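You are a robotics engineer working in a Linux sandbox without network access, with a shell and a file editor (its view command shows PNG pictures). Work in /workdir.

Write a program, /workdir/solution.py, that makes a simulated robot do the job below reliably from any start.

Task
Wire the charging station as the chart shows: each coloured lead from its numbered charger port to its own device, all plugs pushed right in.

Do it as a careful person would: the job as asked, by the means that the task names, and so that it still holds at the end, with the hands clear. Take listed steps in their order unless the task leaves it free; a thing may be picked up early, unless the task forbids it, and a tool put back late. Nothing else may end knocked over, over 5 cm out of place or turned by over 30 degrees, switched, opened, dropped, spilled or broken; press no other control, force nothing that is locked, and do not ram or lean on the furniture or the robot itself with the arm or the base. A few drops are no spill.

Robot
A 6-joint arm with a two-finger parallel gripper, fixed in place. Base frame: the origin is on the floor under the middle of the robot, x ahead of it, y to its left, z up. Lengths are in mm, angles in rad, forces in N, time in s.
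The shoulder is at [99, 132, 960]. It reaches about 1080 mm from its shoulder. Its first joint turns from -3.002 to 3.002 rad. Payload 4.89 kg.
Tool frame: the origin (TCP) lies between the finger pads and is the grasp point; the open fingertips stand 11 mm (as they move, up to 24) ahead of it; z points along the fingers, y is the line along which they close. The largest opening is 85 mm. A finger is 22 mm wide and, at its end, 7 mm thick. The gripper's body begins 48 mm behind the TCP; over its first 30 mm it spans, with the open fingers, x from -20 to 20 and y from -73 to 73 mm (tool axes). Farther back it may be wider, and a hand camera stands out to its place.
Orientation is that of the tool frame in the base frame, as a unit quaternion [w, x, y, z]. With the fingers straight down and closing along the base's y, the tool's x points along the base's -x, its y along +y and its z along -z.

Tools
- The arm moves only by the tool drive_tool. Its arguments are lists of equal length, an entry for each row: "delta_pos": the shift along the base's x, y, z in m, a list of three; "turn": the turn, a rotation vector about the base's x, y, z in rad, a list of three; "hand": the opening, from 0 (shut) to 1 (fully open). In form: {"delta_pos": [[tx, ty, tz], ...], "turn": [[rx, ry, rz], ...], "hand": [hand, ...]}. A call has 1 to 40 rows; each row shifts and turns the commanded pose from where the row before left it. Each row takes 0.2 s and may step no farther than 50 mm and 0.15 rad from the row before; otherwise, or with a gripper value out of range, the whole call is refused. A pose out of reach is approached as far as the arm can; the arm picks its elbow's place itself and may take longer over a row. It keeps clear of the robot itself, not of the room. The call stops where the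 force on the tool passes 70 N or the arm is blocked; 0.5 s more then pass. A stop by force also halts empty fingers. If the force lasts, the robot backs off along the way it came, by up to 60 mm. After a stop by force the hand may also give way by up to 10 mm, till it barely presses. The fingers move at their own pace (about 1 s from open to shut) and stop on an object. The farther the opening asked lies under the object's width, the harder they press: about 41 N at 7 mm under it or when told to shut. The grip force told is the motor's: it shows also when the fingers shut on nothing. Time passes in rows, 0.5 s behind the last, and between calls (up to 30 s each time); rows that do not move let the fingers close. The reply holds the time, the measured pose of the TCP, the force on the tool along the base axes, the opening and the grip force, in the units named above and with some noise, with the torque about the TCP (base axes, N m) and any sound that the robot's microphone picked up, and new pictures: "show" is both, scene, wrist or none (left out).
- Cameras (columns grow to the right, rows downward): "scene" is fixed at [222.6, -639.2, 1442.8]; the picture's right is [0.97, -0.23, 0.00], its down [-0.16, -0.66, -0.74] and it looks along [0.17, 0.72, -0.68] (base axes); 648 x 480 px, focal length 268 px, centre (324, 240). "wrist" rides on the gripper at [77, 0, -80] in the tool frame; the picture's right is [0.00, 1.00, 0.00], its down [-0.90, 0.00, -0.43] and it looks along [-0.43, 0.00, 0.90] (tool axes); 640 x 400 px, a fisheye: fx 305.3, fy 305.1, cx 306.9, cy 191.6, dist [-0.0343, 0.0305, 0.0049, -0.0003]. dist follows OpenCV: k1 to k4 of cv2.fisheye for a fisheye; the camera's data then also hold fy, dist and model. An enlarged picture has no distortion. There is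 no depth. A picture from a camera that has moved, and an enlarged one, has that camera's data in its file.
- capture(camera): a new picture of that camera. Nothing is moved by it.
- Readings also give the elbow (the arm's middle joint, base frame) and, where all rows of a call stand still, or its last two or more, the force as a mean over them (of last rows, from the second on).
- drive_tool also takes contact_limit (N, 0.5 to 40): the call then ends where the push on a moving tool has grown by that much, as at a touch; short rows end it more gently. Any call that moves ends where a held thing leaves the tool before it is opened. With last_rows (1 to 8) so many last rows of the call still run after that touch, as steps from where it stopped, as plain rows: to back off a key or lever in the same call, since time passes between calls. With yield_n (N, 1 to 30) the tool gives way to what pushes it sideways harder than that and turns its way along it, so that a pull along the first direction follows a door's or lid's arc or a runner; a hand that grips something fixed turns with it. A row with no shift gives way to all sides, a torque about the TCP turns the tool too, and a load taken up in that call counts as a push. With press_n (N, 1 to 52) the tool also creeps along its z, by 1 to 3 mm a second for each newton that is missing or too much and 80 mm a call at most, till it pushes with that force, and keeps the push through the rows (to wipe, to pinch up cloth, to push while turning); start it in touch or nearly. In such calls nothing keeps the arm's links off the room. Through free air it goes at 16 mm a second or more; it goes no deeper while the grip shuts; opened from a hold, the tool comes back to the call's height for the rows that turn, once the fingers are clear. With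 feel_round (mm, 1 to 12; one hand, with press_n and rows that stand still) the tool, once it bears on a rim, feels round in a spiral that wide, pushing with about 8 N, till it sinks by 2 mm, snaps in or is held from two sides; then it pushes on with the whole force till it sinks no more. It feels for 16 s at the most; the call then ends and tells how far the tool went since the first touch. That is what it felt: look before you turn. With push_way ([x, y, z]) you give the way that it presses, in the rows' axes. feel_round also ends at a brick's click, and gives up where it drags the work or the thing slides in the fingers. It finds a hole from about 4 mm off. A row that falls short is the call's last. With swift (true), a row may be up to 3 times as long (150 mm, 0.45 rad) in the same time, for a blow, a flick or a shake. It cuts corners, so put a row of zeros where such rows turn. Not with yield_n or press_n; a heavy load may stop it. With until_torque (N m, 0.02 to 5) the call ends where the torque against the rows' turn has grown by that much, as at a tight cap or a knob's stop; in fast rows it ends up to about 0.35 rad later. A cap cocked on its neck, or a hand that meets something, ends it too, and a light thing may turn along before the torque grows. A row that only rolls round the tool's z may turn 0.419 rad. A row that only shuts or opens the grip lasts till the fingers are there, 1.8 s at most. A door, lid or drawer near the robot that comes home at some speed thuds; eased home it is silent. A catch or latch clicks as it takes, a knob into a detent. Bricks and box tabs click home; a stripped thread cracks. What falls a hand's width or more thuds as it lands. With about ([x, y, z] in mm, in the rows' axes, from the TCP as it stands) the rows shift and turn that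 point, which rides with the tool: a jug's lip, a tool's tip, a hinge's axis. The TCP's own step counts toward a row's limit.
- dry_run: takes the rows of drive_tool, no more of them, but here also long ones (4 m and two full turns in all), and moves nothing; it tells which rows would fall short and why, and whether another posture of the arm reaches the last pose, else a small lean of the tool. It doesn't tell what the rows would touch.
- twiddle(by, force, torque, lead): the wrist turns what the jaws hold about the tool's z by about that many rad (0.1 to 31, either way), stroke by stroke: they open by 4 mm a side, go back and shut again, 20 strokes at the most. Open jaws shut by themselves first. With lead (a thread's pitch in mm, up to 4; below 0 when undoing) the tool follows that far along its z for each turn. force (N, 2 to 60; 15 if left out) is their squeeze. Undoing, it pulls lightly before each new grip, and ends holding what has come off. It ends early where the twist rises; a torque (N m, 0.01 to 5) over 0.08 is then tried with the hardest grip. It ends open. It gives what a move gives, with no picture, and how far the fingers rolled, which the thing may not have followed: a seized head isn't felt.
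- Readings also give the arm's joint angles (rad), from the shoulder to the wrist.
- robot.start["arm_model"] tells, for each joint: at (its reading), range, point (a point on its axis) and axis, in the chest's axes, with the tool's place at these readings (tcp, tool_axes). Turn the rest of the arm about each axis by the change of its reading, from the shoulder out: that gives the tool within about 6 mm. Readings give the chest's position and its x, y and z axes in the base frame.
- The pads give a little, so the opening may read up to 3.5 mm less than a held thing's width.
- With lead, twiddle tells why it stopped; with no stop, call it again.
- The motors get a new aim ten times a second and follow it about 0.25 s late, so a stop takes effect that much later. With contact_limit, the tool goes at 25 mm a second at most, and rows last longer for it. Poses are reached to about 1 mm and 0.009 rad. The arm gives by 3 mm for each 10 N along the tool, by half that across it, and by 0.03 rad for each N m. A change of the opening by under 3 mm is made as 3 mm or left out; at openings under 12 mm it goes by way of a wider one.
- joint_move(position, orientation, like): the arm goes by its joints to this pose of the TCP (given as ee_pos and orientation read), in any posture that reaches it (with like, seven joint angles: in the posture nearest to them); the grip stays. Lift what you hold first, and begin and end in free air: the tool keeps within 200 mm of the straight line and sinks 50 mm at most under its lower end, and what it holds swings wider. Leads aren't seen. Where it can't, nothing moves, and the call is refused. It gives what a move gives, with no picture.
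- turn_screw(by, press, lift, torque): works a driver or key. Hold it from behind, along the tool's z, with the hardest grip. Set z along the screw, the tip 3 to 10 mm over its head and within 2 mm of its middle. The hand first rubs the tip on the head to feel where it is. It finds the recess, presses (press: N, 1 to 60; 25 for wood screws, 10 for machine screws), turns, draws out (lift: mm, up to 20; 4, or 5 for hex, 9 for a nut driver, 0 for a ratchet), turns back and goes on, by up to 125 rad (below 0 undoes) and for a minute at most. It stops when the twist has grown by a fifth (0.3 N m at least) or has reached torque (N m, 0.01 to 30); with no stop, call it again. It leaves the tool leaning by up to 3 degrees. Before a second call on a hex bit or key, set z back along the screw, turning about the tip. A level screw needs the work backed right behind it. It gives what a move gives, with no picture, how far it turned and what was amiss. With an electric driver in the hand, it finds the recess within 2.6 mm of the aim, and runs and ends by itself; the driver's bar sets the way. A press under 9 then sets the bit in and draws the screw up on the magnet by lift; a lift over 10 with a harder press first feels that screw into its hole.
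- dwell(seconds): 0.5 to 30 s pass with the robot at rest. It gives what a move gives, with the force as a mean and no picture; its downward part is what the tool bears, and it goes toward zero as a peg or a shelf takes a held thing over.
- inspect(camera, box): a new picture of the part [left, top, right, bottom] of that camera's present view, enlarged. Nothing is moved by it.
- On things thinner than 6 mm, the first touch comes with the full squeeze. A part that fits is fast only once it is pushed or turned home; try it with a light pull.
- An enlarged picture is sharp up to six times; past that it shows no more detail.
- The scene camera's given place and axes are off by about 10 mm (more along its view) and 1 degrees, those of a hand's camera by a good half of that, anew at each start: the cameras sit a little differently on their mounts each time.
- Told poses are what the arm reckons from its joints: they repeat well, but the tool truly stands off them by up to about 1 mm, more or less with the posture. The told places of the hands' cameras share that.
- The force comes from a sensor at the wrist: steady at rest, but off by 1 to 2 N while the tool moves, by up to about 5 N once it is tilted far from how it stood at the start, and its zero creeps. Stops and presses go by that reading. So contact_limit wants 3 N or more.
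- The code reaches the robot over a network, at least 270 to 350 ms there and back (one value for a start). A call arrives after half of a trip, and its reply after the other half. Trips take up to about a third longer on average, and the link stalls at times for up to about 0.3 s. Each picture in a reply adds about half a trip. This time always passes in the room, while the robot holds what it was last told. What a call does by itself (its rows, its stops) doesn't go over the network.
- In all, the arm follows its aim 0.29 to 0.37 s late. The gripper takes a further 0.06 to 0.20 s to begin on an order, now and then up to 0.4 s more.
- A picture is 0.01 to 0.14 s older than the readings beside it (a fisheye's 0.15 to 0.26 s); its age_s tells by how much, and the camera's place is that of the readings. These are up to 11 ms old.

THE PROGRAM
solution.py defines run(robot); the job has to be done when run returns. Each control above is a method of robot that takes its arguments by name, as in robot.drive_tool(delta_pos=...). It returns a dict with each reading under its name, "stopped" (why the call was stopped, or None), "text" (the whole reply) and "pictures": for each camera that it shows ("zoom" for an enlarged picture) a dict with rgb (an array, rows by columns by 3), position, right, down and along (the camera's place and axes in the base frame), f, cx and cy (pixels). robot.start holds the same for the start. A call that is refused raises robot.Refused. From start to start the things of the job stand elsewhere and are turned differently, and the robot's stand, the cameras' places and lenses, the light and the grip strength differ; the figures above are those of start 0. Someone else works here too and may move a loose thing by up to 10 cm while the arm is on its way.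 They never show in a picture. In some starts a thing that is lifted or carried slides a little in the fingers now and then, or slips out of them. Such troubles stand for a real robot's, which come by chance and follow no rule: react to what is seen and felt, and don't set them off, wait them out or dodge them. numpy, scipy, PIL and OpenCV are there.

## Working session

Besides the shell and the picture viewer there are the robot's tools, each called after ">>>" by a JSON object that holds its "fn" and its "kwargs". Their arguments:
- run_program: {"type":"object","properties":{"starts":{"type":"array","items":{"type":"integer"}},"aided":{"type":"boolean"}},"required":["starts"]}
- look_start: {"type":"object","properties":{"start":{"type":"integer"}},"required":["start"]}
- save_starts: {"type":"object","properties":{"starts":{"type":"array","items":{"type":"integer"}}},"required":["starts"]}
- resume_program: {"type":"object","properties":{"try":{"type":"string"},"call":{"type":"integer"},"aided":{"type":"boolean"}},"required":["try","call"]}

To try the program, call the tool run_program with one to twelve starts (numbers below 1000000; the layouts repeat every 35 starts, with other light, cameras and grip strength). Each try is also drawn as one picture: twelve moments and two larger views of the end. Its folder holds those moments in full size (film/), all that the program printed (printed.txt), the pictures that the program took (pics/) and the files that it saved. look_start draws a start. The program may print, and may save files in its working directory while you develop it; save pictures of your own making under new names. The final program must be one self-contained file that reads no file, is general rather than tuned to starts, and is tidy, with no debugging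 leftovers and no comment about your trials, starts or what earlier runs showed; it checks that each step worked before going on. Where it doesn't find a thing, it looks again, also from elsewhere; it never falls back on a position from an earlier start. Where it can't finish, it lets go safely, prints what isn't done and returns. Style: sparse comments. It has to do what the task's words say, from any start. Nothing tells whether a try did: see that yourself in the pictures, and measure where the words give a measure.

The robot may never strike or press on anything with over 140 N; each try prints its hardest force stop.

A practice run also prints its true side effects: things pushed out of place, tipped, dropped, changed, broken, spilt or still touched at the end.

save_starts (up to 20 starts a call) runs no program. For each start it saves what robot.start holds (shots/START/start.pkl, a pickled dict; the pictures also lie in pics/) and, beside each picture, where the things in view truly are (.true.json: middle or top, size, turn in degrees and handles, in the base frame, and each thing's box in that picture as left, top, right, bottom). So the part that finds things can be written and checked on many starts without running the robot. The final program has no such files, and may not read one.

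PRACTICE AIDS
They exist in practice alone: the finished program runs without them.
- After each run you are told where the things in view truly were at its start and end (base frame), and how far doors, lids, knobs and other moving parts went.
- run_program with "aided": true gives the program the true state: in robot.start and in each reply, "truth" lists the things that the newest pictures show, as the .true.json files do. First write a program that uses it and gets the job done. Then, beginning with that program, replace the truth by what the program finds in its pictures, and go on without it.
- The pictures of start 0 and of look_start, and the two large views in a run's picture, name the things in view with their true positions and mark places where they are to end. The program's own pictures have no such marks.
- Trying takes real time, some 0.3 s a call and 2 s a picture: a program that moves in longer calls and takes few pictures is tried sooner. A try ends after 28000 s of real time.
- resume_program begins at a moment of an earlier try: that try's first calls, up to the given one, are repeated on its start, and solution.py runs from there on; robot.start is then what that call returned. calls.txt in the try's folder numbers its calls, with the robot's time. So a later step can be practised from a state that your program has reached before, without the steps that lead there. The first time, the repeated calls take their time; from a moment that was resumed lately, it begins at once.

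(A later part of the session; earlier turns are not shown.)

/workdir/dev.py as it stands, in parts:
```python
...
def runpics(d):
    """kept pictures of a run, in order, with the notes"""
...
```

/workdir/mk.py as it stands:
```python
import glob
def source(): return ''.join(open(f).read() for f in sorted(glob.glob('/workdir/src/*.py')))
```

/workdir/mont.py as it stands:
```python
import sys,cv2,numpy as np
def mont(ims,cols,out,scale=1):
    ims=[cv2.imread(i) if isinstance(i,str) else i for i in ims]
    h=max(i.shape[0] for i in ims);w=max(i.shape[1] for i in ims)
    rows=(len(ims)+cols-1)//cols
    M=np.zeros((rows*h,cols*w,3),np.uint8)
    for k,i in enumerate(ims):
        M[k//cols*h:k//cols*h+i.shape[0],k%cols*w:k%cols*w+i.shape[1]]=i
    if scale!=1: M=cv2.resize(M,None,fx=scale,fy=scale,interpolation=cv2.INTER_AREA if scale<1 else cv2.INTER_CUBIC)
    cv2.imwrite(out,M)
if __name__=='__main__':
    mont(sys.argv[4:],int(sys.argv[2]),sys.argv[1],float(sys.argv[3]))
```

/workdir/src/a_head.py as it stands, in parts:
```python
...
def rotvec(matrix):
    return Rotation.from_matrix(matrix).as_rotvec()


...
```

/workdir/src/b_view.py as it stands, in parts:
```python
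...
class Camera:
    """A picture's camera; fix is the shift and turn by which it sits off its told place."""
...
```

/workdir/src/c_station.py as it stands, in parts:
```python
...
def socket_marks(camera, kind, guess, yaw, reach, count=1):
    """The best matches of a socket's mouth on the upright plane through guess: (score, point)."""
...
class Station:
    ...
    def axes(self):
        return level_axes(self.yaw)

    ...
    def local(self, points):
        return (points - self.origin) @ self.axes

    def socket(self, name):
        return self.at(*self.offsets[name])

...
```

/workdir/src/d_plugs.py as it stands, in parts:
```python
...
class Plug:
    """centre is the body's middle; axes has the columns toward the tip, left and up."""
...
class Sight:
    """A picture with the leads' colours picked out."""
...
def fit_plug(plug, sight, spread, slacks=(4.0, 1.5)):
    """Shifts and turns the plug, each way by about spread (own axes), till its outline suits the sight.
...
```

```bash
cd /workdir && grep -E "RESULT|spot|felt|feel" runs/009_start0/log.txt | grep -v "^move" | cut -c1-330
```

```text
spot green 1.49 wide [742.7 383.6 743.7] -46 [0.83, 0.67]
spot green 1.47 round [737.3 263.7 744.2] -47 [0.6, 0.7]
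RESULT wide {} feel=0 gap -0.3 at [0.3 1.  1.1] F [-2.  1.  3.] w 17.9 stopped in row 12: the force on the tool changed by as much as was asked; the commanded pose now lies on the row's line, as far along as the tool got[(-0.3, -0.8), (-0.3, 3.5), (-0.2, 7.3), (-0.1, 7.7), (0.6, 10.0), (2.1, 9.3)]
RESULT wide {'dv': 2.0} feel=0 gap -0.3 at [0.3 1.5 1.1] F [-5. -2.  3.] w 17.9 stopped in row 11: the force on the tool changed by as much as was asked; the commanded pose now lies on the row's line, as far along as the tool got
RESULT wide {'dv': -3.0} feel=0 gap 8.7 at [-8.7 -2.6 -0.3] F [-1.  0. -0.] w 17.9 stopped in row 8: the force on the tool changed by as much as was asked; the commanded pose now lies on the row's line, as far along as the tool got
RESULT wide {'dz': 2.0} feel=0 gap -0.1 at [0.1 0.9 1.2] F [-3.  2.  1.] w 17.9 stopped in row 11: the force on the tool changed by as much as was asked; the commanded pose now lies on the row's line, as far along as the tool got
RESULT wide {'dz': -2.0} feel=0 gap 8.8 at [-8.8 -0.4 -2.5] F [-1. -1. -0.] w 17.9 stopped in row 8: the force on the tool changed by as much as was asked; the commanded pose now lies on the row's line, as far along as the tool got
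RESULT wide {'dz': 3.0} feel=0 gap -0.3 at [0.3 1.1 1.3] F [-24.  -1.   3.] w 17.9 None
RESULT wide {'dz': -3.0} feel=0 gap 9.0 at [-9.   0.7 -3.4] F [-1. -1. -0.] w 17.9 stopped in row 8: the force on the tool changed by as much as was asked; the commanded pose now lies on the row's line, as far along as the tool got
RESULT wide {'dv': 4.0} feel=1 gap 0.2 at [-0.2  1.5  1.5] F [-9. -1.  1.] w 17.9 stopped in row 4: it sank and bears again, or is held from two sides; the commanded pose is now the measured one
RESULT wide {'dz': 4.0} feel=1 gap 0.1 at [-0.1  1.3  1.7] F [-9. -0.  1.] w 17.9 stopped in row 4: it sank and bears again, or is held from two sides; the commanded pose is now the measured one
RESULT wide {'dz': -4.0} feel=1 gap 0.0 at [-0.   1.2  1.7] F [-9. -0.  1.] w 17.9 stopped in row 4: it sank and bears again, or is held from two sides; the commanded pose is now the measured one
RESULT wide {'yaw': 0.09} feel=0 gap 9.2 at [-9.2 -1.3  0. ] F [-1. -1.  0.] w 17.9 stopped in row 8: the force on the tool changed by as much as was asked; the commanded pose now lies on the row's line, as far along as the tool got
RESULT wide {'pitch': 0.1} feel=0 gap 3.4 at [-3.4  1.2  0.7] F [0. 0. 2.] w 17.9 stopped in row 10: the force on the tool changed by as much as was asked; the commanded pose now lies on the row's line, as far along as the tool got
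RESULT wide {'pitch': -0.1} feel=0 gap 2.0 at [-2.   1.1  1.7] F [2. 1. 1.] w 17.9 stopped in row 11: the force on the tool changed by as much as was asked; the commanded pose now lies on the row's line, as far along as the tool got
RESULT wide {'roll': 0.1} feel=0 gap 6.4 at [-6.4  1.2  1.1] F [-3.  1.  1.] w 17.9 stopped in row 9: the force on the tool changed by as much as was asked; the commanded pose now lies on the row's line, as far along as the tool got
RESULT wide {} feel=0 gap -0.2 at [0.2 0.8 1.1] F [-2.  1.  2.] w 17.9 stopped in row 11: the force on the tool changed by as much as was asked; the commanded pose now lies on the row's line, as far along as the tool got[(-0.3, 0.6), (-0.1, 3.6), (-0.1, 6.3), (-0.0, 8.4), (1.0, 9.7), (1.9, 10.0)]
spot green 1.49 wide [742.7 383.6 743.7] -46 [0.83, 0.67]
spot green 1.47 round [737.3 263.7 744.2] -47 [0.6, 0.7]
RESULT round {} feel=0 gap 7.5 at [-7.5  0.8  1.6] F [-1.  2.  4.] w 12.0 stopped in row 9: the force on the tool changed by as much as was asked; the commanded pose now lies on the row's line, as far along as the tool got[(8.1, -0.7), (9.5, -0.6), (11.5, 0.7), (12.2, 0.2), (13.5, 0.1), (14.7, -0.2)]
RESULT round {'dv': 2.0} feel=0 gap 6.6 at [-6.6  1.3  1.9] F [ 2. -2.  3.] w 12.0 stopped in row 8: the force on the tool changed by as much as was asked; the commanded pose now lies on the row's line, as far along as the tool got
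RESULT round {'dv': -3.0} feel=0 gap 9.7 at [-9.7 -2.9 -0.4] F [-1. -1.  0.] w 12.0 stopped in row 8: the force on the tool changed by as much as was asked; the commanded pose now lies on the row's line, as far along as the tool got
RESULT round {'dz': 2.0} feel=0 gap 0.3 at [-0.3  1.   1.6] F [-3.  2. -0.] w 12.0 stopped in row 12: the force on the tool changed by as much as was asked; the commanded pose now lies on the row's line, as far along as the tool got
RESULT round {'dz': -2.0} feel=0 gap 9.5 at [-9.5  0.2 -2.2] F [-1.  0.  0.] w 12.0 stopped in row 8: the force on the tool changed by as much as was asked; the commanded pose now lies on the row's line, as far along as the tool got
RESULT round {'dz': 3.0} feel=0 gap 0.1 at [-0.1  1.2  2.1] F [-1.  2.  1.] w 12.0 stopped in row 12: the force on the tool changed by as much as was asked; the commanded pose now lies on the row's line, as far along as the tool got
RESULT round {'dz': -3.0} feel=0 gap 9.9 at [-9.9 -0.2 -3.9] F [-1. -0.  0.] w 12.0 stopped in row 8: the force on the tool changed by as much as was asked; the commanded pose now lies on the row's line, as far along as the tool got
RESULT round {'dv': 4.0} feel=1 gap 0.3 at [-0.3  1.1  2.1] F [-9. -1.  1.] w 12.0 stopped in row 4: it sank and bears again, or is held from two sides; the commanded pose is now the measured one
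RESULT round {'dz': 4.0} feel=1 gap 0.4 at [-0.5  1.   2.1] F [-10.   0.  -0.] w 12.0 stopped in row 4: it sank and bears again, or is held from two sides; the commanded pose is now the measured one
RESULT round {'dz': -4.0} feel=1 gap 0.4 at [-0.4  1.1  2. ] F [-9.  0.  1.] w 12.0 stopped in row 4: it sank and bears again, or is held from two sides; the commanded pose is now the measured one
RESULT round {'yaw': 0.09} feel=0 gap 5.9 at [-5.9  0.1  1.6] F [2. 1. 3.] w 12.0 stopped in row 8: the force on the tool changed by as much as was asked; the commanded pose now lies on the row's line, as far along as the tool got
RESULT round {'pitch': 0.1} feel=0 gap 6.0 at [-6.   1.1  0.6] F [2. 2. 1.] w 12.0 stopped in row 8: the force on the tool changed by as much as was asked; the commanded pose now lies on the row's line, as far along as the tool got
RESULT round {'pitch': -0.1} feel=0 gap 3.9 at [-4.   1.1  2.3] F [-3.  2.  2.] w 12.0 stopped in row 11: the force on the tool changed by as much as was asked; the commanded pose now lies on the row's line, as far along as the tool got
RESULT round {'roll': 0.61} feel=0 gap 0.1 at [-0.1  1.1  1.4] F [-4.  2.  2.] w 12.0 stopped in row 12: the force on the tool changed by as much as was asked; the commanded pose now lies on the row's line, as far along as the tool got
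RESULT round {} feel=0 gap -0.2 at [0.2 1.2 1.6] F [-4.  2.  1.] w 12.0 stopped in row 12: the force on the tool changed by as much as was asked; the commanded pose now lies on the row's line, as far along as the tool got[(-0.1, -1.2), (-0.1, 4.0), (0.0, 6.8), (0.7, 7.6), (1.8, 8.1), (3.1, 8.3)]
spot yellow 1.47 wide [666.5 179.8 743.7] -49 [0.69, 0.64]
spot yellow 1.46 wide [659.9  62.2 743.7] -43 [0.71, 0.71]
```

```bash
cd /workdir && cat > t8.py <<'E'
import mk; exec(mk.source())
from dev import runpics
from mont import mont
P,N=runpics('runs/009_start0'); sv=N[0]; ims=[]; st=Station(sv['origin'],sv['yaw']); st.offsets=sv['offsets']
for n in N[1:]:
    s=Sight(Camera(P[n['pic']],sv['fix']),sv['gains'])
    if n['kind']=='held': p=Plug(n['colour'],n['pk'],n['centre'],n['axes'])
    else: p=Plug(n['colour'],n['pk'],st.socket(n['sock'])-st.axes[:,0]*14,st.axes)
    out=[]
    for sp in ([3,2,0,0,0,0],[3,2,3,0,0,0],[3,2,3,0,.15,0]):
        f,q=fit_plug(p,s,sp); out.append(f'{((f.centre-p.centre)@p.axes).round(2)} {np.degrees(rotvec(p.axes.T@f.axes))[1]:.1f} q{q:.2f}')
    print(n['pk'],n.get('tag'),' | '.join(out))
    if n.get('tag') in('pre','post'):
        sock='port 3' if n['pk']=='wide' else 'wax warmer'
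        sc,pt=socket_marks(s.camera,n['pk'],st.socket(sock),st.yaw,(6,6))[0]; print('   socket',round(sc,2),(st.local(pt)-st.offsets[sock]).round(2))
    im=s.camera.picture['rgb'].copy(); im[np.abs(s.masks[...,2]-.5)<.15]=(255,0,255); ims.append(im[...,::-1].copy())
mont(ims,5,'v/a.png',.5)
E
python3 t8.py
```

```text
wide ref [-0.74 -1.18  0.  ] 0.0 q0.90 | [-0.12 -1.21 -0.73] 0.0 q0.91 | [ 0.38 -1.25 -1.45] -1.8 q0.91
wide pre [-0.28 -1.22  0.  ] 0.0 q0.86 | [ 0.62 -1.24 -1.1 ] 0.0 q0.88 | [ 1.29 -1.27 -2.05] -2.5 q0.89
   socket 0.44 [ 0.   -0.24 -5.97]
wide post [-0.84 -1.14 -0.  ] 0.0 q0.86 | [ 0.38 -1.14 -1.48] 0.0 q0.90 | [ 1.46 -1.17 -3.05] -4.3 q0.93
   socket 0.42 [ 0.    2.41 -6.  ]
wide in [-0.41 -1.24 -0.  ] 0.0 q0.82 | [-0.01 -1.24 -0.51] 0.0 q0.83 | [ 0.75 -1.26 -1.57] -2.5 q0.84
wide None [ 0.84 -0.13  0.  ] 0.0 q0.76 | [-1.36 -0.11  4.87] 0.0 q0.80 | [-0.85 -0.12  3.62] -7.4 q0.80
round ref [-0.89 -1.46  0.  ] 0.0 q0.85 | [ 0.73 -1.47 -1.77] 0.0 q0.87 | [ 1.85 -1.51 -3.52] -5.4 q0.88
round pre [-0.92 -1.27 -0.  ] 0.0 q0.84 | [ 1.   -1.31 -2.17] 0.0 q0.87 | [ 2.22 -1.36 -4.  ] -5.5 q0.89
   socket 0.12 [-0.    5.92 -5.96]
round post [-1.17 -1.26  0.  ] 0.0 q0.87 | [ 0.2  -1.29 -1.52] 0.0 q0.89 | [ 1.58 -1.36 -3.58] -5.8 q0.91
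   socket 0.12 [-0.    5.94 -5.81]
round in [-1.15 -1.2  -0.  ] 0.0 q0.77 | [ 0.06 -1.19 -1.35] 0.0 q0.78 | [ 1.76 -1.25 -3.87] -7.2 q0.80
round None [0. 0. 0.] 0.0 q0.00 | [0. 0. 0.] 0.0 q0.00 | [ 8.1  -2.33  4.15] -28.1 q0.49
```

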